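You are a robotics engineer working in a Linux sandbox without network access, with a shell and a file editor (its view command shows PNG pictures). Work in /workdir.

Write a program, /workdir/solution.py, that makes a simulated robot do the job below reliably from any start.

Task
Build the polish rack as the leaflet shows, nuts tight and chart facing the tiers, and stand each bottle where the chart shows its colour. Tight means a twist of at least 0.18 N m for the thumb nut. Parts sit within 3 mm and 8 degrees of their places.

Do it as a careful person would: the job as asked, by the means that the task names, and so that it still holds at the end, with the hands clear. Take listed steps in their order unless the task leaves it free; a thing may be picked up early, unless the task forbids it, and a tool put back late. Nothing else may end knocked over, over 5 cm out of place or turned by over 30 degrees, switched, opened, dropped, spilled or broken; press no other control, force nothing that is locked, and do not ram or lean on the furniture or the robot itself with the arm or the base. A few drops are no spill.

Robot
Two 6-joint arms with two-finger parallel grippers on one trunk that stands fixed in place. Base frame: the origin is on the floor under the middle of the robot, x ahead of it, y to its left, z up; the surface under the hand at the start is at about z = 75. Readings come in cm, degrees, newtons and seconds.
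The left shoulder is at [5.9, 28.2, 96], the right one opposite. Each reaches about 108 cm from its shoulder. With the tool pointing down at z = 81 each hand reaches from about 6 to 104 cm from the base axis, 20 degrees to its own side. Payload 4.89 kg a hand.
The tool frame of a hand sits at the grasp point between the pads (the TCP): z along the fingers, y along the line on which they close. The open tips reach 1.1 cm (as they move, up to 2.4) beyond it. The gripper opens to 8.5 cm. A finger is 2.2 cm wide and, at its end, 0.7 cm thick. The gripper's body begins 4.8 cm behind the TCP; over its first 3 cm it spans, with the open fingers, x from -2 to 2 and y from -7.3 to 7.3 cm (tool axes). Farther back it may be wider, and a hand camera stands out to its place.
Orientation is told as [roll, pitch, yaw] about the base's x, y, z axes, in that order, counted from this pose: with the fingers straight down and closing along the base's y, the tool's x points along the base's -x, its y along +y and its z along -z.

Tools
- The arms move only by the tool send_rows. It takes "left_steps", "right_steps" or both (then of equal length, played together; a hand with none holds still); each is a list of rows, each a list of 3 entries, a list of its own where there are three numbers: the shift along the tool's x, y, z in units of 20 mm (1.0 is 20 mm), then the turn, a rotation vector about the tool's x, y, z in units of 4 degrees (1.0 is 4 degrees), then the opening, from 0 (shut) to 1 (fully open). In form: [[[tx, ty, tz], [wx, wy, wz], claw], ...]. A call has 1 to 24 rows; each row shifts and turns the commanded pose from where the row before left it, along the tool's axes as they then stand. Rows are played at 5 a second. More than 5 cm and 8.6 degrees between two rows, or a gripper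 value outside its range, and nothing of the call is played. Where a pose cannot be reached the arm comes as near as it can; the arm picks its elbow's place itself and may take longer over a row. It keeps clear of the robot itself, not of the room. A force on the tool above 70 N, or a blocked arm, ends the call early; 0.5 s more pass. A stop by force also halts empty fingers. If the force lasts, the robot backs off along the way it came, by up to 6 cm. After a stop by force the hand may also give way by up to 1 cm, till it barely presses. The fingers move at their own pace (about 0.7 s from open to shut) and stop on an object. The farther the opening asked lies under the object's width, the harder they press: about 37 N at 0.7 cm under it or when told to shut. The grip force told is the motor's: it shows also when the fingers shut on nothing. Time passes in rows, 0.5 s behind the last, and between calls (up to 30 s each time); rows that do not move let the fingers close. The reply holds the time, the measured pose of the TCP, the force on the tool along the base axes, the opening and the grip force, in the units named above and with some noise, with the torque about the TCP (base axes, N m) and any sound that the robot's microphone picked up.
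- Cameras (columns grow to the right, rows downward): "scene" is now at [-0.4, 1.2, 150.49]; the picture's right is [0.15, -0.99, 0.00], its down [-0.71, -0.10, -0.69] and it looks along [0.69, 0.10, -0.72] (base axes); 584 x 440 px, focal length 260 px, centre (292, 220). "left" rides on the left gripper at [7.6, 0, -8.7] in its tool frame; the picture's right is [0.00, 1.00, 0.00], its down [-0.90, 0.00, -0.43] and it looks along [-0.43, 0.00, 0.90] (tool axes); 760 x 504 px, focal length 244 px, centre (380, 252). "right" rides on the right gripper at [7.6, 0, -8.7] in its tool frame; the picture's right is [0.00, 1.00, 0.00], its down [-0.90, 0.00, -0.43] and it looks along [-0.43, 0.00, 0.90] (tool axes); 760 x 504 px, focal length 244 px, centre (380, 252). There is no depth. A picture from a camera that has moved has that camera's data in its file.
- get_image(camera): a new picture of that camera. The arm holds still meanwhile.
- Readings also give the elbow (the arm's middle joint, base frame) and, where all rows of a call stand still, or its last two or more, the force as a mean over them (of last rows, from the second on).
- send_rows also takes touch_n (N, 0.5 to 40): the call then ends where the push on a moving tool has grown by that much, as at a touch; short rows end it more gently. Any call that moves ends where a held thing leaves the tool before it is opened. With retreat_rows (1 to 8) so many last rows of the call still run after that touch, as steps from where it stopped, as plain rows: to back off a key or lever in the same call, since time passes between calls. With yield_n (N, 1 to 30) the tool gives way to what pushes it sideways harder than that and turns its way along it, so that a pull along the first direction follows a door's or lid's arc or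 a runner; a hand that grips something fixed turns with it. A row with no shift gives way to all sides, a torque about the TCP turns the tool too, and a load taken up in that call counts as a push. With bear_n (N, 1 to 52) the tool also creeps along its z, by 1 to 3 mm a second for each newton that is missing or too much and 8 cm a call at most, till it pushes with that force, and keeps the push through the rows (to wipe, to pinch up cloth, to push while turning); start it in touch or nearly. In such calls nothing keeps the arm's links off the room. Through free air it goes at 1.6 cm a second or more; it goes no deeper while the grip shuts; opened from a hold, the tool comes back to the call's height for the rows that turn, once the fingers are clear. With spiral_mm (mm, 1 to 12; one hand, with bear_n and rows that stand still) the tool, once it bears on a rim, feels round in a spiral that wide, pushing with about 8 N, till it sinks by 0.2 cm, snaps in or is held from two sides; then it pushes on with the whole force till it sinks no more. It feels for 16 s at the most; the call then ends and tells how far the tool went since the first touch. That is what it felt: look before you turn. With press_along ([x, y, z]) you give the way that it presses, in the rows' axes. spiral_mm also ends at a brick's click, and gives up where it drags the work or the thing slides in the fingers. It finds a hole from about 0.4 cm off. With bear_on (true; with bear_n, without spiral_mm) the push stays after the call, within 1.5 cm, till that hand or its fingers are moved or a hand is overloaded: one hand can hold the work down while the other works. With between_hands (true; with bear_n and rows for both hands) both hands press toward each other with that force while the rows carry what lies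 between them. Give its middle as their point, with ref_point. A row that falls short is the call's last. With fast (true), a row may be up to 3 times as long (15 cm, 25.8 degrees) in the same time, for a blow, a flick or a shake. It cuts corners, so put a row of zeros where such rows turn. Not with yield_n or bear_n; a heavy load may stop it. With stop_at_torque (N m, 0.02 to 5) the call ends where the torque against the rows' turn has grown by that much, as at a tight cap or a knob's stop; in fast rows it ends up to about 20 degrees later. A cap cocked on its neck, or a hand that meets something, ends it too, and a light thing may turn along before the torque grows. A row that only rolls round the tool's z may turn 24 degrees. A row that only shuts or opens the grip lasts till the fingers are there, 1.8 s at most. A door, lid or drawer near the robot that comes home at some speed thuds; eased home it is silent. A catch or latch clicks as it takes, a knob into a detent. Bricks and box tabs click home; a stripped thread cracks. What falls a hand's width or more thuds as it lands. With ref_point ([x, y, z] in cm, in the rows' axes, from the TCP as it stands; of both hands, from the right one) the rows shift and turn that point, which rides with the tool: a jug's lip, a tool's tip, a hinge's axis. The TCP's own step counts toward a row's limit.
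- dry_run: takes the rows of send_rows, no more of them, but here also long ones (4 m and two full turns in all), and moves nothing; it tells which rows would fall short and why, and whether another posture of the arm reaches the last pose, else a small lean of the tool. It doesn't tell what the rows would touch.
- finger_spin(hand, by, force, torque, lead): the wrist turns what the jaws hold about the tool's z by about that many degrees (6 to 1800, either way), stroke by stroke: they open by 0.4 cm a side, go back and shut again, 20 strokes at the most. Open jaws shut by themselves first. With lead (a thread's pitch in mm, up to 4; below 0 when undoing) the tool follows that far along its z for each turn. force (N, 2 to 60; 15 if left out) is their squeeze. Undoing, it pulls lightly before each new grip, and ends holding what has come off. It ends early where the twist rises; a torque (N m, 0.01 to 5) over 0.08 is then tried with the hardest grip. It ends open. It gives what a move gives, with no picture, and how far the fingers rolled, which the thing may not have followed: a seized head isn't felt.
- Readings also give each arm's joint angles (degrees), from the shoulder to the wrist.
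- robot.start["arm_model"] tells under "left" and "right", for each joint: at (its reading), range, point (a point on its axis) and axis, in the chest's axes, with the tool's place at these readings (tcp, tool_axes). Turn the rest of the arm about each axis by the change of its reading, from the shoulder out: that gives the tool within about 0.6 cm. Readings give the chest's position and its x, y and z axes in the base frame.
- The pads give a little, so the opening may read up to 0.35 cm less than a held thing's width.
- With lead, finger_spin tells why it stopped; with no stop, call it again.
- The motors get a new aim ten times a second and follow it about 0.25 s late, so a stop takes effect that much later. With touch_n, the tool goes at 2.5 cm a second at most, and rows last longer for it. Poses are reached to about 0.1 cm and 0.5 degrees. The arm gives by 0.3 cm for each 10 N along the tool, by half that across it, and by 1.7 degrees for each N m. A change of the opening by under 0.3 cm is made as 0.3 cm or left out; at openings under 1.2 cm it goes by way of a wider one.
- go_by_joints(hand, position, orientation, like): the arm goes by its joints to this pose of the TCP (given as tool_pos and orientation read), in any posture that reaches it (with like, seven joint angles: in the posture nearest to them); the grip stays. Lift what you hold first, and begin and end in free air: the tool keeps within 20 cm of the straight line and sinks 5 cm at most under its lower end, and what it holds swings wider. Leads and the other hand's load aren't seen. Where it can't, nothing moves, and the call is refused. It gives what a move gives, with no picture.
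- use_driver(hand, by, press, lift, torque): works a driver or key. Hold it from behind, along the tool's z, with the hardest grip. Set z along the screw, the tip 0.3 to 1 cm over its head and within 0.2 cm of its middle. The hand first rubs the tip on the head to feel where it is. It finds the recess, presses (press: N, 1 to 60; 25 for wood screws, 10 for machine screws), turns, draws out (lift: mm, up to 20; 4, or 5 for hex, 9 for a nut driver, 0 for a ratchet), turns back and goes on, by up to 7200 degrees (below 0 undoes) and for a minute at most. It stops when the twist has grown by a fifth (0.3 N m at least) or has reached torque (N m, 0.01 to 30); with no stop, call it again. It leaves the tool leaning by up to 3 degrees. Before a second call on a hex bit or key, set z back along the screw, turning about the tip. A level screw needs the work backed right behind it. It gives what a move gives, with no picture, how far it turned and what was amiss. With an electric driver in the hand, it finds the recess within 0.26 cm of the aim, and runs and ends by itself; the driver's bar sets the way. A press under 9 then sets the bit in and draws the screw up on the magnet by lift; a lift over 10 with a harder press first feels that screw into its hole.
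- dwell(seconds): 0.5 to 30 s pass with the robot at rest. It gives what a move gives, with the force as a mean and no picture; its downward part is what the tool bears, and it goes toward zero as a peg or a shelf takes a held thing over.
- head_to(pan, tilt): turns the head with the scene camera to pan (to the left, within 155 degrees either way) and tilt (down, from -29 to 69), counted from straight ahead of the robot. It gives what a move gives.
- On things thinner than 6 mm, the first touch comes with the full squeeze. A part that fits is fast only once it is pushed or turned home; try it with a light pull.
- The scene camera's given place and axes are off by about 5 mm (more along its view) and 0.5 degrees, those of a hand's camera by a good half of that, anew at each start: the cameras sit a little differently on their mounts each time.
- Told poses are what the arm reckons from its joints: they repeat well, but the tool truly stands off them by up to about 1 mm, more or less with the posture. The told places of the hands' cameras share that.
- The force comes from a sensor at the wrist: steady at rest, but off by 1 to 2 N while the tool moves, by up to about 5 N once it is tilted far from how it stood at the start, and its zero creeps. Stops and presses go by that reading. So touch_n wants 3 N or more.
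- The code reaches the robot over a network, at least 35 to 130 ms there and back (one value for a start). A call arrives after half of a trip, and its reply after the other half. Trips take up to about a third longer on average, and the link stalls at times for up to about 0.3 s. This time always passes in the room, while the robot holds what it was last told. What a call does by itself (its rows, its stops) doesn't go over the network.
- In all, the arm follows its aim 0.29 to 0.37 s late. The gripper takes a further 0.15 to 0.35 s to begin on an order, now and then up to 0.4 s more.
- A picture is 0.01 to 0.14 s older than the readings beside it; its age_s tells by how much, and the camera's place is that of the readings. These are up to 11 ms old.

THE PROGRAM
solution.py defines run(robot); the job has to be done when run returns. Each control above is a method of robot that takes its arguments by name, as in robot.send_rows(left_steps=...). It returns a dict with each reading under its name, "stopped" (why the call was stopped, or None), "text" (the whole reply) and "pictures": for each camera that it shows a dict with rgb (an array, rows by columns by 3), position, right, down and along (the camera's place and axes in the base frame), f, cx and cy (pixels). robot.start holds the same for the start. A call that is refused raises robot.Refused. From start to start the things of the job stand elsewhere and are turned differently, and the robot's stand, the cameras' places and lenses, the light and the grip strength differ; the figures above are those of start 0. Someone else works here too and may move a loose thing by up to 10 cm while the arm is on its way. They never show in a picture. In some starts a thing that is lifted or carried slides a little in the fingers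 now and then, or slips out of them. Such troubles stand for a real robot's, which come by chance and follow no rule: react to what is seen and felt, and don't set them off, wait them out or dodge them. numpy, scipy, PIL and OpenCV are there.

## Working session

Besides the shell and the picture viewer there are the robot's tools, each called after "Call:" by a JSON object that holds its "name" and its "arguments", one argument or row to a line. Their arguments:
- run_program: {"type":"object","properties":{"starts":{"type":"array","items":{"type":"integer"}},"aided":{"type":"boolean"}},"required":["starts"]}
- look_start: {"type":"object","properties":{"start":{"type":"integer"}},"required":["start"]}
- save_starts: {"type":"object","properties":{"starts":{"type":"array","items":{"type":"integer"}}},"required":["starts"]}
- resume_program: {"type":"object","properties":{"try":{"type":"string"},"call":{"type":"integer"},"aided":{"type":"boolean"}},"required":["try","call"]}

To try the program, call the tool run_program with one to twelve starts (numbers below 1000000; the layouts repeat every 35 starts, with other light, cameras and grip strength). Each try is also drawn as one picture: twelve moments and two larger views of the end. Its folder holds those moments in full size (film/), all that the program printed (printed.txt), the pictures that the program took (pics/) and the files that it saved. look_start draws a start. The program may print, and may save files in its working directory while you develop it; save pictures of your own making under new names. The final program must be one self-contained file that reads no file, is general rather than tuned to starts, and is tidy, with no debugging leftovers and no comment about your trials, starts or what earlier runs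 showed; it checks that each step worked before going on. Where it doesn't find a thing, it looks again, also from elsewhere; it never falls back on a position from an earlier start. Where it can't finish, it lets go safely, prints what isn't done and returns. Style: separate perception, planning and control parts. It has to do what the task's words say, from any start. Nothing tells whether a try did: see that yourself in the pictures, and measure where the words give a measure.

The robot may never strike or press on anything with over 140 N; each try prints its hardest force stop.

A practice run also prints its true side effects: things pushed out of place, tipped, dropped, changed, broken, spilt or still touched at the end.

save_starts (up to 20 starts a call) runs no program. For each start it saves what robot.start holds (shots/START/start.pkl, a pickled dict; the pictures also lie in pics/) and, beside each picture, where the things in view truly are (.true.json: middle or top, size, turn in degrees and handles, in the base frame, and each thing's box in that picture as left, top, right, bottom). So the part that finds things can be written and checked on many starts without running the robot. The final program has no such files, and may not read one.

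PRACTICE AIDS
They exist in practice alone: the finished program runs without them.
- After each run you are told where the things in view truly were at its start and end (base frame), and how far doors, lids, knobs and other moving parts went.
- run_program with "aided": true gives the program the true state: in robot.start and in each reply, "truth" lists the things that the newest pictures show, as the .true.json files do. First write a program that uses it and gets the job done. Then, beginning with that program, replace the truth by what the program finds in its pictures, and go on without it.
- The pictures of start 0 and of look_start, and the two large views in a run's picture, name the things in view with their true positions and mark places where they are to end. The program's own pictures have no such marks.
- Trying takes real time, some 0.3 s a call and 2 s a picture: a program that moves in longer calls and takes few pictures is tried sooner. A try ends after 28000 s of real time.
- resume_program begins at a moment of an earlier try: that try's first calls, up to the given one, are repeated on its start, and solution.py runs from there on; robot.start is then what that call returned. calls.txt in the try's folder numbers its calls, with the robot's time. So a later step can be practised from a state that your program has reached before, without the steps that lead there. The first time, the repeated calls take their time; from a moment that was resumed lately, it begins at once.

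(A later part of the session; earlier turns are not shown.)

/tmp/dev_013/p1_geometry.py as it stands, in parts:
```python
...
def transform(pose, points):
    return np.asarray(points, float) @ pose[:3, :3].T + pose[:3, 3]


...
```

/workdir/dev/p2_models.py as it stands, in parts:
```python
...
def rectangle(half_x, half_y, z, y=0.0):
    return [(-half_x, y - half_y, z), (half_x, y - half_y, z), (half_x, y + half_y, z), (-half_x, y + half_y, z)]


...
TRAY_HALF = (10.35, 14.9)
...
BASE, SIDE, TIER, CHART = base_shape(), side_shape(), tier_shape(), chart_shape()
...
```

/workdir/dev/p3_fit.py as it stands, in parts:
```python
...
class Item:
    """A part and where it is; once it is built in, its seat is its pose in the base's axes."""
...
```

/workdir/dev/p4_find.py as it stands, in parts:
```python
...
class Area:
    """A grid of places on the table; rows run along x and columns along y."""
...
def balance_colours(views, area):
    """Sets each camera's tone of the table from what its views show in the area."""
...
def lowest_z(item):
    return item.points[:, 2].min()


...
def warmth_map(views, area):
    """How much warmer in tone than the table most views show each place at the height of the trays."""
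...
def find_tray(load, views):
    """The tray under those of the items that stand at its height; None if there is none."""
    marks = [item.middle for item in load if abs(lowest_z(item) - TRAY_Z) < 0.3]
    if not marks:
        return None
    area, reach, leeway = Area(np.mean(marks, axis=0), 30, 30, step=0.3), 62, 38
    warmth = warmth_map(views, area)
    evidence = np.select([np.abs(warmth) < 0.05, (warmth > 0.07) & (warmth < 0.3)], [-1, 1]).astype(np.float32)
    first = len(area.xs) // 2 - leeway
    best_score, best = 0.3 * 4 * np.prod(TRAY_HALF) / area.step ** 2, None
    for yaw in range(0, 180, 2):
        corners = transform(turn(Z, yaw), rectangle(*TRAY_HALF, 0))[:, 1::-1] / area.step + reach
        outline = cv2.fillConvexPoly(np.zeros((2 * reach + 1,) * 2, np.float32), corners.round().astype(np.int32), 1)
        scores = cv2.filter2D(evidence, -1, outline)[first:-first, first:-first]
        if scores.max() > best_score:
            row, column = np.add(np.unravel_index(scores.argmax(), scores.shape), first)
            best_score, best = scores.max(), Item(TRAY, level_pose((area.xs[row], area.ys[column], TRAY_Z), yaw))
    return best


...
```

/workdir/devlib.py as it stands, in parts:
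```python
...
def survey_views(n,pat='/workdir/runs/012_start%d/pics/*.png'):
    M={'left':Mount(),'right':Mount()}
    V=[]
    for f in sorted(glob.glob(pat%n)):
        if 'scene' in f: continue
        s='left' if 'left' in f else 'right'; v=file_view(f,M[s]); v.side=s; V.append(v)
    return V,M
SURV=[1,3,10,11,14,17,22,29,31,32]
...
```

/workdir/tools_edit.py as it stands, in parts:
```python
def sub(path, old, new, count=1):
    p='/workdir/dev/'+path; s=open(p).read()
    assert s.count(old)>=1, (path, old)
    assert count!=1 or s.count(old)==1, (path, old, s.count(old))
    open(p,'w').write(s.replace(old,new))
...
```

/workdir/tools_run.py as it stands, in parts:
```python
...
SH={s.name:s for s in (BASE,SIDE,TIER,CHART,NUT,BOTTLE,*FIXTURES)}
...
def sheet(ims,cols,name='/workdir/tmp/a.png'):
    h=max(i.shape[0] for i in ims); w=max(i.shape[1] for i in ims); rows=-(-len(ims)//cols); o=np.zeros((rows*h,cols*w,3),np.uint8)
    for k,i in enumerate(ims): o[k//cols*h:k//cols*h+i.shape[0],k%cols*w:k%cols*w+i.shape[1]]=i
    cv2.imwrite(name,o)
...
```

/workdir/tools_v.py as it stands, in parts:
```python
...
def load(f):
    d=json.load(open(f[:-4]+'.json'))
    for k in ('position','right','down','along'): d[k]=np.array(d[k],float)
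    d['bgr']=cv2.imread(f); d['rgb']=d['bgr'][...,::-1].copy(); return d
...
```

```bash
cd /workdir; cat dev/p7_job.py
```

```text
# =============================================================================
# The job
# =============================================================================

@dataclass(eq=False)
class Step:
    """A part to be built in, with its seat in the base's axes."""
    name: str
    shape: Shape
    seat: np.ndarray
    colour: str = ""


# How far above its seat a part enters, and the push in newtons that sends it home.
JOINTS = {SIDE: (TONGUE_DEPTH, 20), TIER: (PEG_HEIGHT, 20), CHART: (2.1, 15), NUT: (NUT_ON_STUD, 0),
          BOTTLE: (SOCKET_DEPTH, 0)}


def leaflet_steps(colours):
    """The leaflet's steps in their order; the colours are the chart's, in rows from the bottom."""
    tier_places = [np.array([x, 0, z + 0.1]) for x, z in zip(PEG_XS, STEP_HEIGHTS)]
    chart_place = np.array([STUD_X, 0, STEP_HEIGHTS[-1] + 0.1])
    ends = {"right": -HALF_SPAN, "left": HALF_SPAN}
    steps = [Step(f"{end} side", SIDE, shift(0, y, 0.05)) for end, y in ends.items()]
    steps += [Step(f"{row} tier", TIER, shift(*place)) for row, place in zip(("bottom", "middle", "top"), tier_places)]
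    steps += [Step("chart", CHART, shift(*chart_place))]
    steps += [Step(f"{end} nut", NUT, shift(*chart_place + (0, y, BAR_HEIGHT))) for end, y in reversed(ends.items())]
    steps += [Step(f"{colour} bottle", BOTTLE, shift(*place + (0, y, TIER_HEIGHT - SOCKET_DEPTH)), colour)
              for place, row in zip(tier_places[::-1], colours[::-1]) for y, colour in zip(SOCKET_YS[::-1], row[::-1])]
    return steps


class Job:
    """Surveys the table, works through the leaflet and checks the result."""

    ATTEMPTS = 8
    WORK_CENTRE = (62.0, 4.0)
    # Lookouts are (x, y, height, yaw) about a centre, for the left arm; the right arm's are their mirror images.
    FIRST_LOOKOUTS = [[(2, 24, 33, 0)], [(14, 22, 34, 0), (-6, 30, 33, -60)], [(4, 46, 36, 0), (-10, 22, 36, 0)]]
    SURVEY_LOOKOUTS = [(0, 8, 27, 90), (0, 4, 27, -90), (0, 22, 27, -90), (0, 40, 29, -90), (2, 36, 29, 0), (-4, 20, 27, 0)]
    NEAR_LOOKOUTS = [[(0, -9, 25, 0), (0, 9, 25, 0), (11, 0, 25, 0)],
                     [(-8, 0, 27, -80), (6, -8, 24, 70), (-8, 12, 27, 0)]]
    WIDE_LOOKOUTS = [(-8, 12, 34, 0), (-8, 34, 34, 0), (-8, 56, 34, 0), (14, 56, 34, 0), (14, 34, 34, 0), (14, 10, 36, 0)]

    def __init__(self, robot):
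        self.link = Link(robot)
        self.left, self.right = self.arms = Arm(self.link, "left"), Arm(self.link, "right")
        self.scene = Scene()
        self.steps = []
        self.last_loss = np.array(self.WORK_CENTRE)

    # ---- looking

    def look_from(self, arm, poses, opening=None):
        """The views from those of the poses that the arm can get to."""
        obstacles, views = self.scene.without(arm.load and arm.load.item), []
        for pose in poses:
            pose = lifted_clear(pose, arm.opening, obstacles, arm.load_points, gap=3.0)
            if arm.route_to(pose, obstacles, opening):
                arm.travel(pose, obstacles, opening)
                views.append(arm.look())
                if arm.load:
                    views[-1].hide(arm.load.item.points)
        return views

    def look_around(self, arm, centre, places):
        return self.look_from(arm, lookouts(centre, places, arm.side))

    def survey(self):
        """Finds the base, tunes the cameras on it, finds all other things and reads the chart."""
        scene = self.scene
        views = [arm.view_of(self.link.readings["pictures"][arm.side]) for arm in self.arms]
        for places in self.FIRST_LOOKOUTS:
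            views += [view for arm in self.arms for view in self.look_around(arm, self.WORK_CENTRE, places)]
            balance_colours(views, Area(self.WORK_CENTRE, 14, 45))
            scene.items = find_parts(BASE, RESTS[BASE], 1, views, Area(self.WORK_CENTRE, 26, 34), [])
            if scene.items:
                break
        else:
            raise Setback("the base is not to be found")
        for arm in self.arms:
            self.clear_for(arm)
            views += self.look_around(arm, scene.base.place, self.SURVEY_LOOKOUTS)
        area = Area(scene.base.place, 26, 54)
        balance_colours(views, Area(scene.base.place + 3 * X, 16, 50))
        for shapes in ((TIER, CHART), (TIER, CHART, SIDE, BOTTLE, NUT)):
            for arm in self.arms:
                calibrate(arm.mount, views, scene.base, scene.without(scene.base))
            for item in scene.items:
                refine(item, views, scene.items)
            scene.find_lacking(views, area, shapes)
        fixtures = [find_tray(scene.of_shape(TIER), views), find_tray(scene.of_shape(BOTTLE), views),
                    find_leaflet([view for view in views if view.mount is self.right.mount])]
        scene.items += [*filter(None, fixtures), *holders_of(scene.of_shape(SIDE))]
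        self.face_rack()
        self.steps = leaflet_steps(self.chart_colours(views))

    def face_rack(self):
        """The base fits either way round; the tiers are to face the robot, or else the bottles."""
        base = self.scene.base
        if base.pose[:3, 0] @ heading(45) < 0:
            base.pose = base.pose @ turn(Z, 180)
        base.seat = np.eye(4)

    def chart_colours(self, views):
        for reach in (7, 12, 4):
            chart = self.locate(CHART)
            colours = read_chart(chart, views, self.scene.items)
            if colours:
                return colours
            yaws = yaw_of(chart.pose) + np.array([0, 180])
            views = self.look_from(self.arm_near(chart.place), [tool_pose(chart.place + 20 * Z - reach * heading(yaw), yaw) for yaw in yaws])
            refine(chart, views, self.scene.items)
            face_print(chart, views, self.scene.items)
        raise Setback("the chart cannot be read")

    def search(self, centre, is_found, arm=None):
        """Looks around the centre and then over the whole table, till the views show what is sought."""
        arm, views = arm or self.arm_near(centre), []
        for places, reach in zip(self.NEAR_LOOKOUTS, (18, 28)):
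            views += self.look_around(arm, centre, places)
            if views and is_found(views, Area(centre, reach, reach)):
                return True
        centre = self.scene.base.place
        for arm in [arm] if arm.load else self.arms:
            self.clear_for(arm)
            views += self.look_around(arm, centre, self.WIDE_LOOKOUTS)
        return is_found(views, Area(centre, 34, 70))

    def locate(self, shape, colour=""):
        """The loose part of this kind that is nearest to the rack; it is searched for where none is known."""
        def is_found(views, area):
            self.scene.forget_unseen(views)
            self.scene.find_lacking(views, area)
            return bool(self.scene.loose(shape, colour))

        if not self.scene.loose(shape, colour) and not self.search(self.last_loss, is_found):
            raise Unfinished(f"the {Item(shape, np.eye(4), colour)} is not to be found")
        return min(self.scene.loose(shape, colour), key=lambda item: distance(item.pose, self.scene.base.pose))

    def lose(self, item):
        self.scene.items.remove(item)
        self.last_loss = item.middle

    # ---- sharing the room between the arms

    def park(self, arm):
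        x, y, _ = self.scene.base.place
        rest = tool_pose((x - 10, y + (46 if arm is self.left else -46), TABLE_Z + 34), 0)
        if distance(arm.aim, rest) > 2:
            arm.travel(rest, self.scene.items)

    def clear_for(self, arm):
        self.park(self.right if arm is self.left else self.left)

    def arms_by_nearness(self, place):
        return self.arms if place[1] > self.scene.base.place[1] else self.arms[::-1]

    def arm_near(self, place):
        arm = self.arms_by_nearness(place)[0]
        self.clear_for(arm)
        return arm

    # ---- moving one part

    def plan(self, item, goals, least_gap, swing=0):
        """An arm and a transfer that bring the item to one of the goals; None if there is none."""
        for arm in self.arms_by_nearness(item.middle):
            transfer = plan_transfer(arm, item, goals, self.scene.without(item), least_gap, swing)
            if transfer:
                return arm, transfer
        return None

    def pick(self, arm, item, transfer, wary):
        """Looks at the item from close by and takes it; if wary, its neighbours have to be in their places too."""
        scene, grasp = self.scene, transfer.grasp
        item.pose = transfer.start
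        self.clear_for(arm)
        views = self.look_from(arm, [item.pose @ grasp.tool @ shift(-2, 4, -12)], grasp.opening)
        near = lifted_clear(item.pose @ grasp.tool @ shift(z=-5.5), grasp.opening, scene.items)
        arm.travel(near, scene.items, grasp.opening)
        views.append(arm.look())
        if not scene.confirm(item, views):
            self.lose(item)
            raise Setback(f"the {item} is not where it was")
        moved = [other for other in scene.unseen(views) if wary and distance(other.pose, item.pose) < 20]
        for other in moved:
            self.lose(other)
        if moved:
            self.search(self.last_loss, scene.find_lacking, arm)
            raise Setback(f"the {moved[0]} is not where it was")
        tool = item.pose @ grasp.tool
        arm.travel(raised(tool, arm.aim[2, 3] - tool[2, 3]), scene.items)
        arm.take(item, grasp)

    def measure_load(self, arm, view):
        load = arm.load
        fit_held(load.item, view, self.scene.items)
        if load.item.support < 0.3:
            raise Setback(f"the {load.item} does not sit in the fingers as it should")
        load.hold = inverse(view.tool) @ load.item.pose

    def hover(self, arm, pose, entry):
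        """Holds the load over a pose and looks at it."""
        obstacles = self.scene.without(arm.load.item)
        tool = raised(pose, max(HOVER, entry + 2.3)) @ inverse(arm.load.hold)
        arm.travel(lifted_clear(tool, arm.opening, obstacles, arm.load_points, gap=0.2), obstacles)
        view = arm.look()
        self.measure_load(arm, view)
        return view

    def line_up(self, arm, seat):
        """Measures the load and the rack from just over the seat; returns where the seat then is."""
        scene = self.scene
        for _ in range(3):
            before = scene.base.pose @ seat
            if not scene.track_rack([self.hover(arm, before, JOINTS[arm.load.item.shape][0])]):
                arm.rise(10)
                if not self.search(scene.base.place, scene.find_rack, arm):
                    raise Unfinished("the rack is not to be found")
            elif distance(before, scene.base.pose @ seat) < 0.8:
                goal = scene.base.pose @ seat
                if stance_gap([goal @ inverse(arm.load.hold)], arm.opening, scene.without(arm.load.item)) < -0.2:
                    raise Setback(f"the {arm.load.item} has slid too far in the fingers")
                return goal
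        raise Setback("the rack is not where it was")

    def fit_in(self, arm, seat):
        """Puts the held part into its seat and lets go."""
        item = arm.load.item
        entry, push = JOINTS[item.shape]
        for _ in range(3):
            goal = self.line_up(arm, seat)
            if not arm.insert(goal, entry, push):
                view = arm.look()
                self.measure_load(arm, view)
                if not self.scene.track_rack([view]) or not is_seated(item, self.scene.base.pose @ seat):
                    arm.rise(entry + 1.5, spacing=0.7)
                    continue
            arm.let_go()
            return
        raise Setback(f"the {item} does not go into its place")

    def screw_on(self, arm, seat):
        """Starts the held nut on its stud, turns it down and tightens it."""
        nut, grasp = arm.load.item, arm.load.grasp
        for _ in range(3):
            goal = self.line_up(arm, seat @ turn(Z, NUT_SWING)) @ turn(Z, -NUT_SWING)
            if arm.start_nut(goal):
                break
            arm.rise(2, spacing=0.7)
        else:
            raise Setback("the nut does not go on its stud")
        arm.load = None
        try:
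            arm.screw_down(level_pose(nut.place, yaw_of(goal)) @ grasp.tool, grasp.width)
        finally:
            arm.set_opening(grasp.opening)
            arm.rise(5)

    def put_down(self, arm, pose):
        """Stands the held part on the tray or table and lets go."""
        item = arm.load.item
        self.hover(arm, pose, 0.0)
        arm.lower_to(pose, 0.4, beyond=0.5)
        if arm.height_over(pose) > 0.6:
            arm.rise(3)
            raise Setback(f"something is in the way of the {item}")
        item.pose = pose
        arm.let_go()

    def spare_places(self, item):
        """Free places on the trays, the nearest tray first."""
        trays = sorted(self.scene.of_shape(TRAY), key=lambda tray: distance(tray.pose, item.pose))
        others = self.scene.items if item.shape is BOTTLE else self.scene.without(item)
        return [spot for tray in trays if item.shape is not SIDE for spot in free_spots(item.shape, tray, others)]

    def set_aside(self, item, spots, least_gap):
        """Stands the item on one of the spots; returns whether there is a way to do so."""
        planned = self.plan(item, spots, least_gap)
        if planned:
            arm, transfer = planned
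            self.pick(arm, item, transfer, wary=False)
            self.put_down(arm, transfer.goal)
        return bool(planned)

    def hand_on(self, item, goal, least_gap, swing):
        """Stands the item on a spot from which it can be brought to the goal; returns whether there is a way to do so."""
        spots = self.spare_places(item)
        if not self.plan(item, spots, least_gap):
            return False
        obstacles = self.scene.without(item)
        return any(self.set_aside(item, [spot], least_gap) for spot in spots
                   if any(plan_transfer(arm, Item(item.shape, spot), [goal], obstacles, 0.2, swing) for arm in self.arms))

    def make_room(self, item, least_gap):
        """Moves a bottle that crowds the item; returns whether there is one that can be moved."""
        gaps = {other: gap_to(other, item.points) for other in self.scene.without(item)
                if other.shape is BOTTLE and other.seat is None}
        return any(self.set_aside(bottle, self.spare_places(bottle), least_gap)
                   for bottle in sorted(gaps, key=gaps.get) if gaps[bottle] < 5)

    def attempt(self, step, wary):
        """One go at a step; it may end with no more than having made room."""
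        scene = self.scene
        item = self.locate(step.shape, step.colour)
        for bottle in scene.on_base():
            if bottle is not item and any(self.set_aside(bottle, self.spare_places(bottle), gap) for gap in (0.2, -0.3)):
                return
        goal, swing = scene.base.pose @ step.seat, NUT_SWING * (step.shape is NUT)
        for least_gap in (0.2, -0.3):
            planned = self.plan(item, [goal], least_gap, swing)
            if planned:
                break
            if self.hand_on(item, goal, least_gap, swing) or self.make_room(item, least_gap):
                return
        else:
            self.lose(item)
            raise Setback(f"there is no way to take the {item}")
        arm, transfer = planned
        seat = inverse(scene.base.pose) @ transfer.goal
        self.pick(arm, item, transfer, wary)
        if step.shape is NUT:
            self.screw_on(arm, seat)
        else:
            self.fit_in(arm, seat)
        self.check_built(arm, item, step)

    def check_built(self, arm, item, step):
        """Looks whether the item that the arm has let go of sits in its seat."""
        scene = self.scene
        item.pose = scene.base.pose @ step.seat
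        views = [arm.look()]
        scene.track_rack(views)
        item.pose = scene.base.pose @ step.seat
        if (sighting(item, views[0], scene.items) or 0) < 0.45:
            views += self.look_around(arm, item.place, self.NEAR_LOOKOUTS[0])
            scene.track_rack(views)
            if not scene.confirm(item, views):
                self.lose(item)
                raise Setback(f"the {item} has not stayed in its place")
            if not is_seated(item, scene.base.pose @ step.seat):
                raise Setback(f"the {item} does not sit in its place")
        item.seat = step.seat
        scene.put_rack(scene.base.pose)

    def recover(self):
        """Leaves the hands empty after a setback."""
        for arm in self.arms:
            load = arm.load
            if load and arm.holds:
                fallen = load.item.shape is BOTTLE and tilt_of(load.origin) > 10
                for pose in self.spare_places(load.item) * fallen + [load.origin]:
                    try:
                        self.put_down(arm, pose)
                        break
                    except Setback:
                        if not arm.holds:
                            break
            if arm.load:
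                self.lose(load.item)
                arm.let_go(rise=3)

    # ---- the whole

    def open_steps(self):
        return [step for step in self.steps if not any(item.seat is step.seat for item in self.scene.items)]

    def carry_out(self, step):
        for number in range(self.ATTEMPTS):
            try:
                self.attempt(step, wary=number < 2)
            except Setback as setback:
                print(f"{step.name}: {setback}")
                self.recover()
            if step not in self.open_steps():
                return
        raise Unfinished(f"the {step.name} could not be put in its place")

    def inspect(self):
        """Looks at the finished rack from its front; what does not show in its seat counts as not built in."""
        scene = self.scene
        base, arm = scene.base, self.arm_near(scene.base.place)
        views = self.look_from(arm, [base.pose @ shift(-3, y, 28) @ POINTING_DOWN for y in (-7, 7)])
        if not scene.track_rack(views) and not self.search(base.place, scene.find_rack, arm):
            raise Unfinished("the rack is not to be found")
        for item in scene.unseen(views, built=True):
            self.lose(item)

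    def work(self):
        self.survey()
        for _ in range(3):
            for step in self.open_steps():
                self.carry_out(step)
            self.inspect()
            if not self.open_steps():
                return

    def withdraw(self):
        self.recover()
        for arm in self.arms if self.scene.of_shape(BASE) else ():
            self.park(arm)


def is_seated(item, seat):
    turned = angle_between(item.pose[:3, 2], seat[:3, 2])
    if item.shape not in (NUT, BOTTLE):
        turned = min(turn_between(item.pose, pose) for pose in like_poses(item.shape, seat))
    return distance(item.pose, seat) < 0.3 and turned < 6


def run(robot):
    job = Job(robot)
    for stage in (job.work, job.withdraw):
        try:
            stage()
        except (Setback, Unfinished) as reason:
            print(f"Stopped: {reason}.")
    left_open = [step.name for step in job.open_steps()] if job.steps else ["the whole job"]
    print("Not done: " + ", ".join(left_open) if left_open else "The rack is built and all bottles stand in their places.")
```

```bash
cd /workdir; cat tmp/fake.py; echo ------; cat tmp/u5.py; echo ------; cat tmp/t6.py; echo -----; cat devlib.py; echo ----; cat tools_run.py; echo ----; cat dev/elog.py dev/tape.py build.sh tools_edit.py
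```

```text
exec(open('/workdir/devlib.py').read())
import types
SH={s.name:s for s in (BASE,SIDE,TIER,CHART,NUT,BOTTLE,*FIXTURES)}
class Fake:
    class Refused(Exception): pass
    def __init__(s,n):
        s.start=pickle.load(open(f'/workdir/shots/{n}/start.pkl','rb')); s.t=0; s.calls=0; s.pics=0; s.width=None; s.strokes=0; s.tw=0
        s.arms={k:Arm(Link(s),k) for k in ('left','right')}; s.P={k:a.pose for k,a in s.arms.items()}; s.J={k:a.joints for k,a in s.arms.items()}; s.O={'left':8.5,'right':8.5}
    def get_image(s,camera): s.pics+=1; s.t+=0.1; return {'pictures':{camera:None}}
    def send_rows(s,**kw):
        k='left' if 'left_steps' in kw else 'right'; rows=kw[k+'_steps']; assert 1<=len(rows)<=24; s.calls+=1; stopped=None; s.t+=0.6
        for t,w,o in rows:
            t=np.array(t)*2; w=np.array(w)*4
            assert np.linalg.norm(t)<=5 and (np.linalg.norm(w)<=8.6 or (np.abs(w[:2]).max()<1e-3 and abs(w[2])<=24 and np.abs(t[:2]).max()<1e-3)),(t,w)
            assert 0<=o<=1
            s.P[k]=s.P[k]@pose_from_step(np.r_[t,np.radians(w)]); j=s.arms[k].kinematics.solve(s.P[k],s.J[k])
            if j is None: print('  IK FAIL',k,s.P[k][:3,3])
            else: s.J[k]=j
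            s.t+=max(0.2,np.linalg.norm(t)/2.5*('touch_n' in kw))+0.6*(abs(o*8.5-s.O[k])>0.01 and not t.any() and np.abs(w).max()<1e-3); s.O[k]=o*8.5
        if 'stop_at_torque' in kw:
            s.strokes+=1; s.tw=0
            if s.strokes%26==0: stopped='torque'; s.tw=1e-9
        elif s.tw and len(rows)==3: s.tw+=0.08
        R=(s.P[k]@POINTING_DOWN)[:3,:3]; ja=np.array(s.start[k+'_joint angles'],float); ja[s.arms[k].kinematics.moving]=s.J[k]
        return {'stopped':stopped,k+'_tool_pos':s.P[k][:3,3],k+'_orientation':Rotation.from_matrix(R).as_euler('xyz',degrees=True),k+'_joint angles':ja,k+'_gripper_width':max(s.O[k],s.width or 0),k+'_ft_torque':[0,0,s.tw]}
Arm.view_of=lambda self,p: types.SimpleNamespace(tool=self.pose,hide=lambda p:0)
Scene.confirm=lambda *a:True; Scene.unseen=lambda *a,**k:[]; Scene.track_rack=lambda *a:True
def fit_held(item,*a): item.support=1
sighting=lambda *a:1
_take=Arm.take
def take(self,item,grasp): self.link.robot.width=grasp.width; _take(self,item,grasp)
Arm.take=take
_plan=Job.plan
def plan(self,item,goals,gap,swing=0):
    t=time.time(); r=_plan(self,item,goals,gap,swing); obs=self.scene.without(item)
    if r:
        a,T=r; o=[]
        for p in (T.start,T.goal):
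            tool=p@T.grasp.tool; y,l=yaw_and_lean(tool); o.append(f'yaw {y:.0f} lean {np.degrees(np.linalg.norm(l)):.0f} gap {stance_gap([tool],T.grasp.opening,obs):.1f}')
        if VERB or T.grasp.cost>0.35 or len(goals)>1: print(f'  {item} tilt {tilt_of(item.pose):.0f} {"ASIDE " if len(goals)>1 else ""}{a.side} c={T.grasp.cost:.1f} w={T.grasp.width:.1f}',o,f'{time.time()-t:.1f}s')
    else: print(f'  {item} NO PLAN gap {gap} goals {len(goals)} {time.time()-t:.1f}s')
    return r
Job.plan=plan
VERB='-v' in sys.argv
for n in [int(a) for a in sys.argv[1:] if a!='-v'] or SURV:
    def survey(self):
        self.scene.items=[Item(SH[a],p,c) for a,p,c in pickle.load(open(f'/workdir/tmp/scene{n}.pkl','rb'))]
        for arm in self.arms:
            self.clear_for(arm); assert len(self.look_around(arm,self.scene.base.place,self.SURVEY_LOOKOUTS))==6
        self.face_rack(); self.steps=leaflet_steps([CN[:3],CN[3:6],CN[6:]])
    Job.survey=survey
    print('layout',n); t0=time.time(); f=Fake(n); run(f); print(f'  robot {f.t:.0f}s calls {f.calls} pics {f.pics} cpu {time.time()-t0:.0f}s',flush=True)
------
exec(open('/workdir/tools_run.py').read())
def rep(name,items,V):
    t=time.time(); ch=[i for i in items if i.shape is CHART][0]; sd=[i for i in items if i.shape is SIDE]; sd=max(sd,key=lambda s:s.place[1])
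    tr=[find_tray([i for i in items if i.shape is sh],V) for sh in (TIER,BOTTLE)]
    print(name,[t and (transform(inverse(r.pose),t.place)[:2].round(1).tolist(),round(yaw_of(t.pose)-yaw_of(r.pose))%180) for t,r in zip(tr,(sd,ch))],f'{time.time()-t:.1f}s')
    return tr
for n in (0,2,4,5):
    R=Run(f'013_start{n}'); j=R.job(32); V=[R.view(c,j) for c in R.pics() if c<=R.states[0]['call']]
    rep(n,j.scene.items,V)
for n in SURV:
    V,M=survey_views(n); balance_colours(V,Area((62,6),14,45))
    rep(n,[Item(SH[a],p,c) for a,p,c in pickle.load(open(f'/workdir/tmp/scene{n}.pkl','rb'))],V)
------
exec(open('/workdir/devlib.py').read())
names={BASE:'slotted rack base',TIER:'bottle tier',SIDE:'stepped side',CHART:'colour chart'}
for n in [int(a) for a in sys.argv[1:]] or SURV:
    t0=time.time(); tt=[]
    def lap(): tt.append(round(time.time()-t0-sum(tt)))
    V,M=survey_views(n); T=truth_of(n); balance_colours(V,Area((62,6),14,45))
    S=Scene(); S.items=find_parts(BASE,RESTS[BASE],1,V,Area((62,5),22,25),[]); lap()
    A=Area(S.base.place,26,54)
    for m in M.values(): calibrate(m,V,S.base,[])
    refine(S.base,V,[]); lap()
    S.find_lacking(V,A,(TIER,CHART)); lap()
    for m in M.values(): calibrate(m,V,S.base,S.items[1:])
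    for i in S.items: refine(i,V,S.items)
    lap()
    S.find_lacking(V,A); TB=true_bottles(n); lap(); K=S.items
    tr=[find_tray([i for i in K if i.shape in sh],V) for sh in ((TIER,),(BOTTLE,CHART,NUT))]; lap()
    print(n,tt,len(K),S.lacking_colours,[f'{i} {credit(i,V,K):.2f}' for i in K if credit(i,V,K)<0.6])
    o=[]
    for i in K:
        if i.shape is BOTTLE: t=TB[i.colour]
        elif i.shape is NUT:
            if abs(i.place[2]-75.9)>.01: o.append(f'nut z{i.place[2]:.2f}')
            continue
        else: t=min([t for t in T if t['name']==names[i.shape]],key=lambda t:np.linalg.norm(i.middle-t['centre']))
        e=np.linalg.norm(i.middle-t['centre']); dt=tilt_of(i.pose)-t['tilt']
        if e>0.2 or abs(dt)>2: o.append(f"{i} e={e:.2f} {tilt_of(i.pose):.0f}/{t['tilt']}")
    ch=[i for i in K if i.shape is CHART][0]
    print('   ',o,read_chart(ch,V,K)==[CN[:3],CN[3:6],CN[6:]],[t and (transform(inverse(ch.pose),t.place)[:2].round(1).tolist(),round(yaw_of(t.pose)-yaw_of(ch.pose))%180) for t in tr],flush=True)
    lf=find_leaflet([v for v in V if v.side=='right'])
    pickle.dump([(i.shape.name,i.pose,i.colour) for i in [*K,*tr,lf] if i],open(f'/workdir/tmp/scene{n}.pkl','wb'))
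-----
import glob, json, pickle, sys, os, time
for _f in sorted(glob.glob('/workdir/dev/p[0-9]*.py')): exec(compile(open(_f).read(),_f,'exec'))
import tools_v
from tools_mont import mont
def file_view(f, mount, opening=8.5):
    d=tools_v.load(f)
    cam=pose_from_axes(d['position'],d['right'],d['down'],d['along'])
    v=View(d,mount,None if 'scene' in f else cam@inverse(CAMERA_IN_TOOL),opening); v.file=f
    return v
def overlay(view, items, zoom=2, blockers=(), crop=True, mask=False, pad=15):
    im=np.clip(view.rgb[...,::-1],0,255).astype(np.uint8).copy()
    if mask: im[view.open==0]=im[view.open==0]//2+np.array([0,0,90],np.uint8)
    im=cv2.resize(im,None,fx=zoom,fy=zoom,interpolation=cv2.INTER_CUBIC); al=[]
    for it in items:
        _,P,N,r=visible_edges(view,it,[*items,*blockers])
        if not len(P): continue
        uv=view.project(P)[0]; o,s=search_edges(view,uv,N,r,2); al.append(uv)
        for p,oo,ss in zip(uv,o,s):
            c=(0,255,0) if ss>2.5 and abs(oo)<1 else (0,0,255)
            cv2.circle(im,tuple(np.round(((p+0.5)*zoom-0.5)*16).astype(int).tolist()),14,c,-1,cv2.LINE_AA,4)
    if crop and al:
        al=np.concatenate(al); lo=np.maximum((al.min(0)-pad)*zoom,0).astype(int); hi=((al.max(0)+pad)*zoom).astype(int)
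        im=im[lo[1]:hi[1],lo[0]:hi[0]]
    return im
def show(it):
    e=Rotation.from_matrix(it.pose[:3,:3]).as_euler('xyz',degrees=True)
    return f"{it.shape.name}{' '+it.colour if it.colour else ''} {it.place.round(2).tolist()} {e.round(2).tolist()} s={it.support:.2f}"
def fitto(ims,w=620,h=460):
    return [cv2.resize(i,None,fx=min(w/i.shape[1],h/i.shape[0]),fy=min(w/i.shape[1],h/i.shape[0]),interpolation=cv2.INTER_AREA) for i in ims]
def measure(items, views, maker, params, rounds=10, free=FREE, blockers=()):
    """params: list of (global name, index or None). returns after printing"""
    G=globals()
    def get(p):
        v=G[p[0]]; return v if p[1] is None else (v[p[1]] if not isinstance(p[1],tuple) else v[p[1][0]][p[1][1]])
    def put(p,x):
        if p[1] is None: G[p[0]]=x
        elif isinstance(p[1],tuple): v=[list(r) for r in G[p[0]]]; v[p[1][0]][p[1][1]]=x; G[p[0]]=v
        else: v=list(G[p[0]]); v[p[1]]=x; G[p[0]]=tuple(v)
    def alledges(sh,eye): return np.concatenate([sh.edges,*(lathe_outline(*l,eye) for l in sh.lathes)])
    for r in range(rounds):
        reach=[8,6,5,4,3,3][r] if r<6 else 2
        sh=maker()
        for it in items: it.shape=sh
        alts=[]
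        for p in params:
            x=get(p); put(p,x+1e-4); alts.append(maker()); put(p,x)
        n=len(params)+6*len(items); A=np.eye(n)*1.0; b=np.zeros(n)
        for k,it in enumerate(items):
            A[len(params)+6*k:len(params)+6*k+6,len(params)+6*k:len(params)+6*k+6]+=np.diag(1/free**2)
            for v in views:
                num,P,N,ris=visible_edges(v,it,[*items,*blockers])
                if len(P)<6: continue
                uv=v.project(P)[0]; o,s=search_edges(v,uv,N,ris,reach)
                w=np.clip((s-1.5)/10,0,1)/(1+(o/(0.25*reach))**2)
                J=np.zeros((len(P),n)); J[:,len(params)+6*k:len(params)+6*k+6]=edge_slopes(v,it,P,N)[:,:6]
                eye=transform(inverse(it.pose),v.eye); n0=len(alledges(sh,eye))
                for j,a in enumerate(alts):
                    E=alledges(a,eye)
                    if len(E)==n0: J[:,j]=((v.project(transform(it.pose,E[num,0]))[0]-uv)*N).sum(1)/1e-4
                A+=J.T@(J*w[:,None]); b+=J.T@(w*o)
        d=np.linalg.solve(A,b)
        for p,x in zip(params,d): put(p,get(p)+x)
        for k,it in enumerate(items): it.pose=it.pose@pose_from_step(d[len(params)+6*k:][:6])
    print({f'{p[0]}{"" if p[1] is None else p[1]}':round(float(get(p)),3) for p in params})
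    fit(items,views,[free]*len(items),FINE,blockers)
    for i in items: print('  ',show(i))

def truth_of(n):
    T={}
    for c in ('scene','left','right'):
        d=json.load(open(f'/workdir/shots/{n%35}/pics/000_{c}.true.json'))
        for t in (d if isinstance(d,list) else d['things']): T[(t['name'],tuple(t['centre']))]=t
    return list(T.values())
def survey_views(n,pat='/workdir/runs/012_start%d/pics/*.png'):
    M={'left':Mount(),'right':Mount()}
    V=[]
    for f in sorted(glob.glob(pat%n)):
        if 'scene' in f: continue
        s='left' if 'left' in f else 'right'; v=file_view(f,M[s]); v.side=s; V.append(v)
    return V,M
SURV=[1,3,10,11,14,17,22,29,31,32]
CN='red orange yellow green teal blue purple pink black'.split()
def true_bottles(n):
    for c in ('scene','right','left'):
        d=json.load(open(f'/workdir/shots/{n%35}/pics/000_{c}.true.json'))
        b=[t for t in (d if isinstance(d,list) else d['things']) if 'polish bottle' in t['name']]
        if len(b)==9: return dict(zip(CN,b))
    return None
----
# offline access to a dev run: R=Run('013_start5'); R.view(call), R.scene(call), R.job(call)
exec(open('/workdir/devlib.py').read())
SH={s.name:s for s in (BASE,SIDE,TIER,CHART,NUT,BOTTLE,*FIXTURES)}
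class Run:
    def __init__(s,name):
        s.dir=f'/workdir/runs/{name}'; s.tape=pickle.load(open(s.dir+'/tape.pkl','rb'))
        try: s.states=pickle.load(open(s.dir+'/states.pkl','rb'))
        except FileNotFoundError: s.states=[]
    def state(s,call): return ([x for x in s.states if x['call']<=call] or s.states[:1])[-1]
    def readings(s,call):
        r={}
        for _,_,x in s.tape[:call+1]:
            if isinstance(x,dict): r.update(x)
        return r
    def job(s,call):
        import types
        j=Job(types.SimpleNamespace(start=s.readings(call),Refused=Exception)); st=s.state(call)
        j.scene.items=[Item(SH[a],p.copy(),c,seat=se) for a,p,c,se in st['items']]
        for a,(e,t) in zip(j.arms,st['mounts']): a.mount.error=e; a.mount.table_tone=t
        return j
    def pics(s): return [i for i,(n,k,r) in enumerate(s.tape) if n=='get_image']
    def view(s,call,job=None):
        from PIL import Image
        job=job or s.job(call); side=s.tape[call][1]['camera']; j=s.job(call); arm=getattr(j,side)
        f=sorted(glob.glob(f'{s.dir}/pics/*.png'),key=lambda f:int(os.path.basename(f).split('_')[0]))[3+s.pics().index(call)]; d=dict(s.tape[call][2]['pictures'][side]); d['rgb']=np.array(Image.open(f).convert('RGB'))
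        v=View(d,getattr(job,side).mount,arm.pose,arm.opening); v.side=side; v.call=call; return v
def crop(v,P,half=110,zoom=2):
    c=v.project(np.array([P]))[0][0].astype(int); im=np.clip(v.rgb[...,::-1],0,255).astype(np.uint8)
    im=cv2.copyMakeBorder(im,400,400,400,400,cv2.BORDER_CONSTANT); c=np.clip(c,-200,900)+400
    return cv2.resize(im[c[1]-half:c[1]+half,c[0]-half:c[0]+half],None,fx=zoom,fy=zoom,interpolation=cv2.INTER_CUBIC)
def sheet(ims,cols,name='/workdir/tmp/a.png'):
    h=max(i.shape[0] for i in ims); w=max(i.shape[1] for i in ims); rows=-(-len(ims)//cols); o=np.zeros((rows*h,cols*w,3),np.uint8)
    for k,i in enumerate(ims): o[k//cols*h:k//cols*h+i.shape[0],k%cols*w:k%cols*w+i.shape[1]]=i
    cv2.imwrite(name,o)
def sp(T): return (step_between(np.eye(4),T)*[1,1,1,57.3,57.3,57.3]).round(2).tolist()
----


# ---- development only: logging
def _wrap(cls, name, before=None, after=None):
    import time as _t
    holder = globals() if cls is None else None
    f = holder[name] if cls is None else getattr(cls, name)
    def g(*a, **k):
        if before:
            try: m = before(*a, **k); m and note(f'>{name}', m)
            except Exception as e: note('logerr', name, repr(e))
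        t0 = _t.process_time()
        try: r = f(*a, **k)
        except (Setback, Unfinished) as e:
            if not getattr(e, 'logged', 0): note(f'!!{name}', e); e.logged = 1
            raise
        if after:
            try: m = after(r, *a, **k); dt = _t.process_time() - t0; m and note(f' {name}', m, f'cpu{dt:.0f}' if dt > 2 else '')
            except Exception as e: note('logerr', name, repr(e))
        return r
    if cls is None: holder[name] = g
    else: setattr(cls, name, g)
def _F(a): return f"F{a.reading('ft_force').round(1).tolist()} M{a.reading('ft_torque').round(2).tolist()} o{a.opening:.2f}"
def _plan(r, job, item, goals, gap, swing=0):
    if not r: return f'{item} NO PLAN gap {gap} goals {len(goals)}'
    a, T = r; o = []
    for p in (T.start, T.goal):
        tool = p @ T.grasp.tool; y, l = yaw_and_lean(tool)
        o.append(f'yaw {y:.0f} lean {np.degrees(np.linalg.norm(l)):.0f} gap {stance_gap([tool], T.grasp.opening, job.scene.without(item)):.1f}')
    return f'{show(item)} {"ASIDE " if len(goals) > 1 else ""}{a.side} c={T.grasp.cost:.1f} w={T.grasp.width:.1f} {o}'
def _dump(job):
    import pickle
    _dump.n = getattr(_dump, 'n', [])
    _dump.n.append(dict(call=note.count(), items=[(i.shape.name, i.pose, i.colour, i.seat) for i in job.scene.items],
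                        mounts=[(a.mount.error, a.mount.table_tone) for a in job.arms], steps=[(s.name, s.shape.name, s.seat, s.colour) for s in job.steps]))
    pickle.dump(_dump.n, open('states.pkl', 'wb'))
_wrap(Job, 'survey', after=lambda r, j: '\n    '.join([str([sp(a.mount.error) for a in j.arms]), *map(show, j.scene.items)]))
_wrap(Job, 'attempt', before=lambda j, s, *a, **k: (_dump(j), f'===== {s.name}')[1])
_wrap(Job, 'plan', after=_plan)
_wrap(Job, 'search', before=lambda j, c, *a, **k: str(np.round(c, 1)), after=lambda r, *a, **k: str(r))
_wrap(Job, 'lose', before=lambda j, i: show(i))
_wrap(Job, 'recover', before=lambda j: '.')
_wrap(Job, 'inspect', before=lambda j: (_dump(j), '.')[1], after=lambda r, j: str([s.name for s in j.open_steps()]))
_wrap(Job, 'measure_load', after=lambda r, j, a, v: f'slip {sp(a.load.grasp.tool @ a.load.hold)} s={a.load.item.support:.2f} {_F(a)}')
_wrap(Arm, 'take', after=lambda r, a, i, g: _F(a))
_wrap(Arm, 'lower_to', after=lambda r, a, p, *x, **k: f'h={a.height_over(p):.2f} {_F(a)}')
_wrap(Arm, 'press_down', after=lambda r, a, *x, **k: f'{x} {k} z={a.load.item.place[2]:.2f} {_F(a)}')
_wrap(Arm, 'insert', after=lambda r, a, s, *x: f'{r} off {sp(inverse(s) @ a.load.item.pose)}')
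_wrap(Arm, 'start_nut', after=lambda r, a, s: f'{r} off {sp(inverse(s) @ a.load.item.pose)}')
_wrap(Arm, 'tighten', after=lambda r, a, *x: f'{r:.3f} z={a.pose[2, 3]:.2f} {_F(a)}')
_wrap(Arm, 'follow', after=lambda r, a, *x, **k: r and f'STOP {r[:70]} {_F(a)}')
_wrap(Scene, 'confirm', before=lambda s, i, v: (setattr(i, 'was', i.pose), None)[1], after=lambda r, s, i, v: f'{r} {show(i)} moved {sp(inverse(i.was) @ i.pose)}')
_wrap(Scene, 'track_rack', before=lambda s, v: (setattr(s, 'was', s.base.pose), None)[1], after=lambda r, s, v: f'{r} {sp(inverse(s.was) @ s.base.pose)}')
_wrap(Scene, 'find_lacking', after=lambda r, s, *a, **k: f'{r} lacking {[(h.name, s.lacking(h)) for h in (TIER, CHART, SIDE, BOTTLE, NUT) if s.lacking(h)]}')
_wrap(None, 'sighting', after=lambda r, i, *a: r is not None and (r < 0.45 or sys._getframe(2).f_code.co_name == 'check_built') and f'{i} {r:.2f}')
import sys


# ---- development only: record replies for offline replay
_run = run
def run(robot):
    import pickle, traceback
    tape = []
    def strip(reply):
        r = dict(reply)
        r['pictures'] = {c: {k: (v if k != 'rgb' else int(np.asarray(v, np.int64).sum())) for k, v in p.items()} for c, p in reply.get('pictures', {}).items()}
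        return r
    class Rec:
        start = robot.start
        Refused = robot.Refused
        def __getattr__(self, name):
            def f(**kw):
                try: r = getattr(robot, name)(**kw)
                except robot.Refused as e:
                    tape.append((name, kw, str(e))); raise
                tape.append((name, kw, strip(r))); return r
            return f
    tape.append(('start', {}, strip(robot.start)))
    log = open('log.txt', 'w')
    import builtins
    def note(*a):
        t = next((r['time'] for _, _, r in tape[::-1] if isinstance(r, dict) and 'time' in r), 0)
        builtins.print(f'[{len(tape)-1} {t:.0f}s]', *a, file=log, flush=True)
    note.count = lambda: len(tape) - 1
    globals()['note'] = note
    try: _run(Rec())
    except Exception: note(traceback.format_exc()); print(traceback.format_exc()[-600:])
    finally: pickle.dump(tape, open('tape.pkl', 'wb'))
def show(it):
    e=Rotation.from_matrix(it.pose[:3,:3]).as_euler('xyz',degrees=True)
    return f"{it.shape.name}{' '+it.colour if it.colour else ''} {it.place.round(2).tolist()} {e.round(2).tolist()} s={it.support:.2f}"
def sp(T): return (step_between(np.eye(4),T)*[1,1,1,57.3,57.3,57.3]).round(2).tolist()
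#!/bin/bash
# usage: build.sh [extra dev files...]   (none: the final program)
cd /workdir
if [ $# -eq 0 ]; then cat dev/p[0-9]*.py > solution.py; else cat dev/p[0-9]*.py "$@" dev/tape.py > solution.py; fi
python3 -m py_compile solution.py && wc -l solution.py

def sub(path, old, new, count=1):
    p='/workdir/dev/'+path; s=open(p).read()
    assert s.count(old)>=1, (path, old)
    assert count!=1 or s.count(old)==1, (path, old, s.count(old))
    open(p,'w').write(s.replace(old,new))
def between(path, start, end, new):
    p='/workdir/dev/'+path; s=open(p).read()
    assert s.count(start)==1,(path,start,s.count(start))
    a=s.index(start); b=s.index(end,a+1) if end else len(s)
    open(p,'w').write(s[:a]+new+s[b:])
```

```bash
cd /workdir; cat > /tmp/ed1.py <<'E'
exec(open('/workdir/tools_edit.py').read())
sub('p4_find.py','''    warmth = warmth_map(views, area)
    evidence''','''    warmth = warmth_map(views, area)
    counts, bins = np.histogram(warmth[np.abs(warmth) < 0.09], 18, (-0.09, 0.09))
    warmth -= bins[ndimage.gaussian_filter1d(counts * 1.0, 1.5).argmax()] + 0.005
    evidence''')
E
python3 /tmp/ed1.py; python3 tmp/u5.py
```

```text
0 [([0.0, -13.2], 0), ([-12.2, 0.3], 90)] 0.6s
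2 [([-0.0, -13.2], 1), ([-12.1, 0.1], 90)] 0.6s
4 [([-0.0, -13.1], 1), ([-12.3, 0.2], 89)] 0.6s
5 [([-0.0, -13.2], 1), ([-12.3, 0.1], 90)] 0.6s
1 [None, ([-12.6, -0.0], 90)] 0.6s
3 [([-0.1, -13.3], 0), ([-11.9, 0.1], 90)] 0.6s
10 [([-11.6, -11.9], 91), ([-12.4, 0.0], 90)] 0.6s
11 [None, ([-11.9, -0.6], 90)] 0.6s
14 [([-11.3, -15.5], 105), ([-11.9, -0.2], 92)] 0.6s
17 [([-10.0, -12.0], 94), ([-12.4, 0.3], 92)] 0.6s
22 [([-0.3, -13.2], 1), ([-12.3, -0.1], 90)] 0.6s
29 [None, ([-12.2, 0.2], 90)] 0.6s
31 [None, ([-11.9, 0.2], 90)] 0.6s
32 [([-10.7, -9.9], 78), ([-12.1, -0.0], 90)] 0.6s
```

```bash
cd /workdir; cat > tmp/u7.py <<'E'
exec(open('/workdir/tools_run.py').read())
ims=[]
for n in SURV:
    V,M=survey_views(n); balance_colours(V,Area((62,6),14,45))
    items=[Item(SH[a],p,c) for a,p,c in pickle.load(open(f'/workdir/tmp/scene{n}.pkl','rb'))]
    T=[i for i in items if i.shape is TIER]
    area=Area(np.mean([t.middle for t in T],axis=0),30,30,step=0.3)
    w=warmth_map(V,area)
    counts, bins = np.histogram(w[np.abs(w) < 0.09], 18, (-0.09, 0.09)); m=bins[ndimage.gaussian_filter1d(counts * 1.0, 1.5).argmax()] + 0.005
    print(n,round(m,3),[round(lowest_z(t),2) for t in T])
    w-=m
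    im=np.zeros((*w.shape,3),np.uint8); g=np.clip(np.nan_to_num(w)*600+100,0,255).astype(np.uint8); im[:]=g[...,None]; im[np.isnan(w)]=(0,0,120)
    t=find_tray(T,V)
    if t:
        c=transform(t.pose,rectangle(*TRAY_HALF,0)); p=np.column_stack([(c[:,1]-area.ys[0])/.3,(c[:,0]-area.xs[0])/.3]).astype(np.int32); cv2.polylines(im,[p],True,(0,255,0))
    ims.append(cv2.resize(im[::-1,::-1],None,fx=1.4,fy=1.4))
sheet(ims,5)
E
python3 tmp/u7.py
```

```text
1 0.085 [np.float64(75.9), np.float64(75.0), np.float64(75.9)]
3 -0.035 [np.float64(75.9), np.float64(75.9), np.float64(75.9)]
10 -0.085 [np.float64(75.9), np.float64(75.9), np.float64(75.9)]
11 -0.085 [np.float64(75.9), np.float64(75.9), np.float64(75.9)]
14 -0.085 [np.float64(75.9), np.float64(75.9), np.float64(75.9)]
17 -0.075 [np.float64(75.91), np.float64(75.9), np.float64(75.91)]
22 -0.085 [np.float64(75.9), np.float64(75.9), np.float64(75.9)]
29 -0.005 [np.float64(75.9), np.float64(75.89), np.float64(75.9)]
31 -0.085 [np.float64(75.9), np.float64(75.9), np.float64(75.9)]
32 -0.085 [np.float64(75.9), np.float64(75.9), np.float64(75.9)]
```

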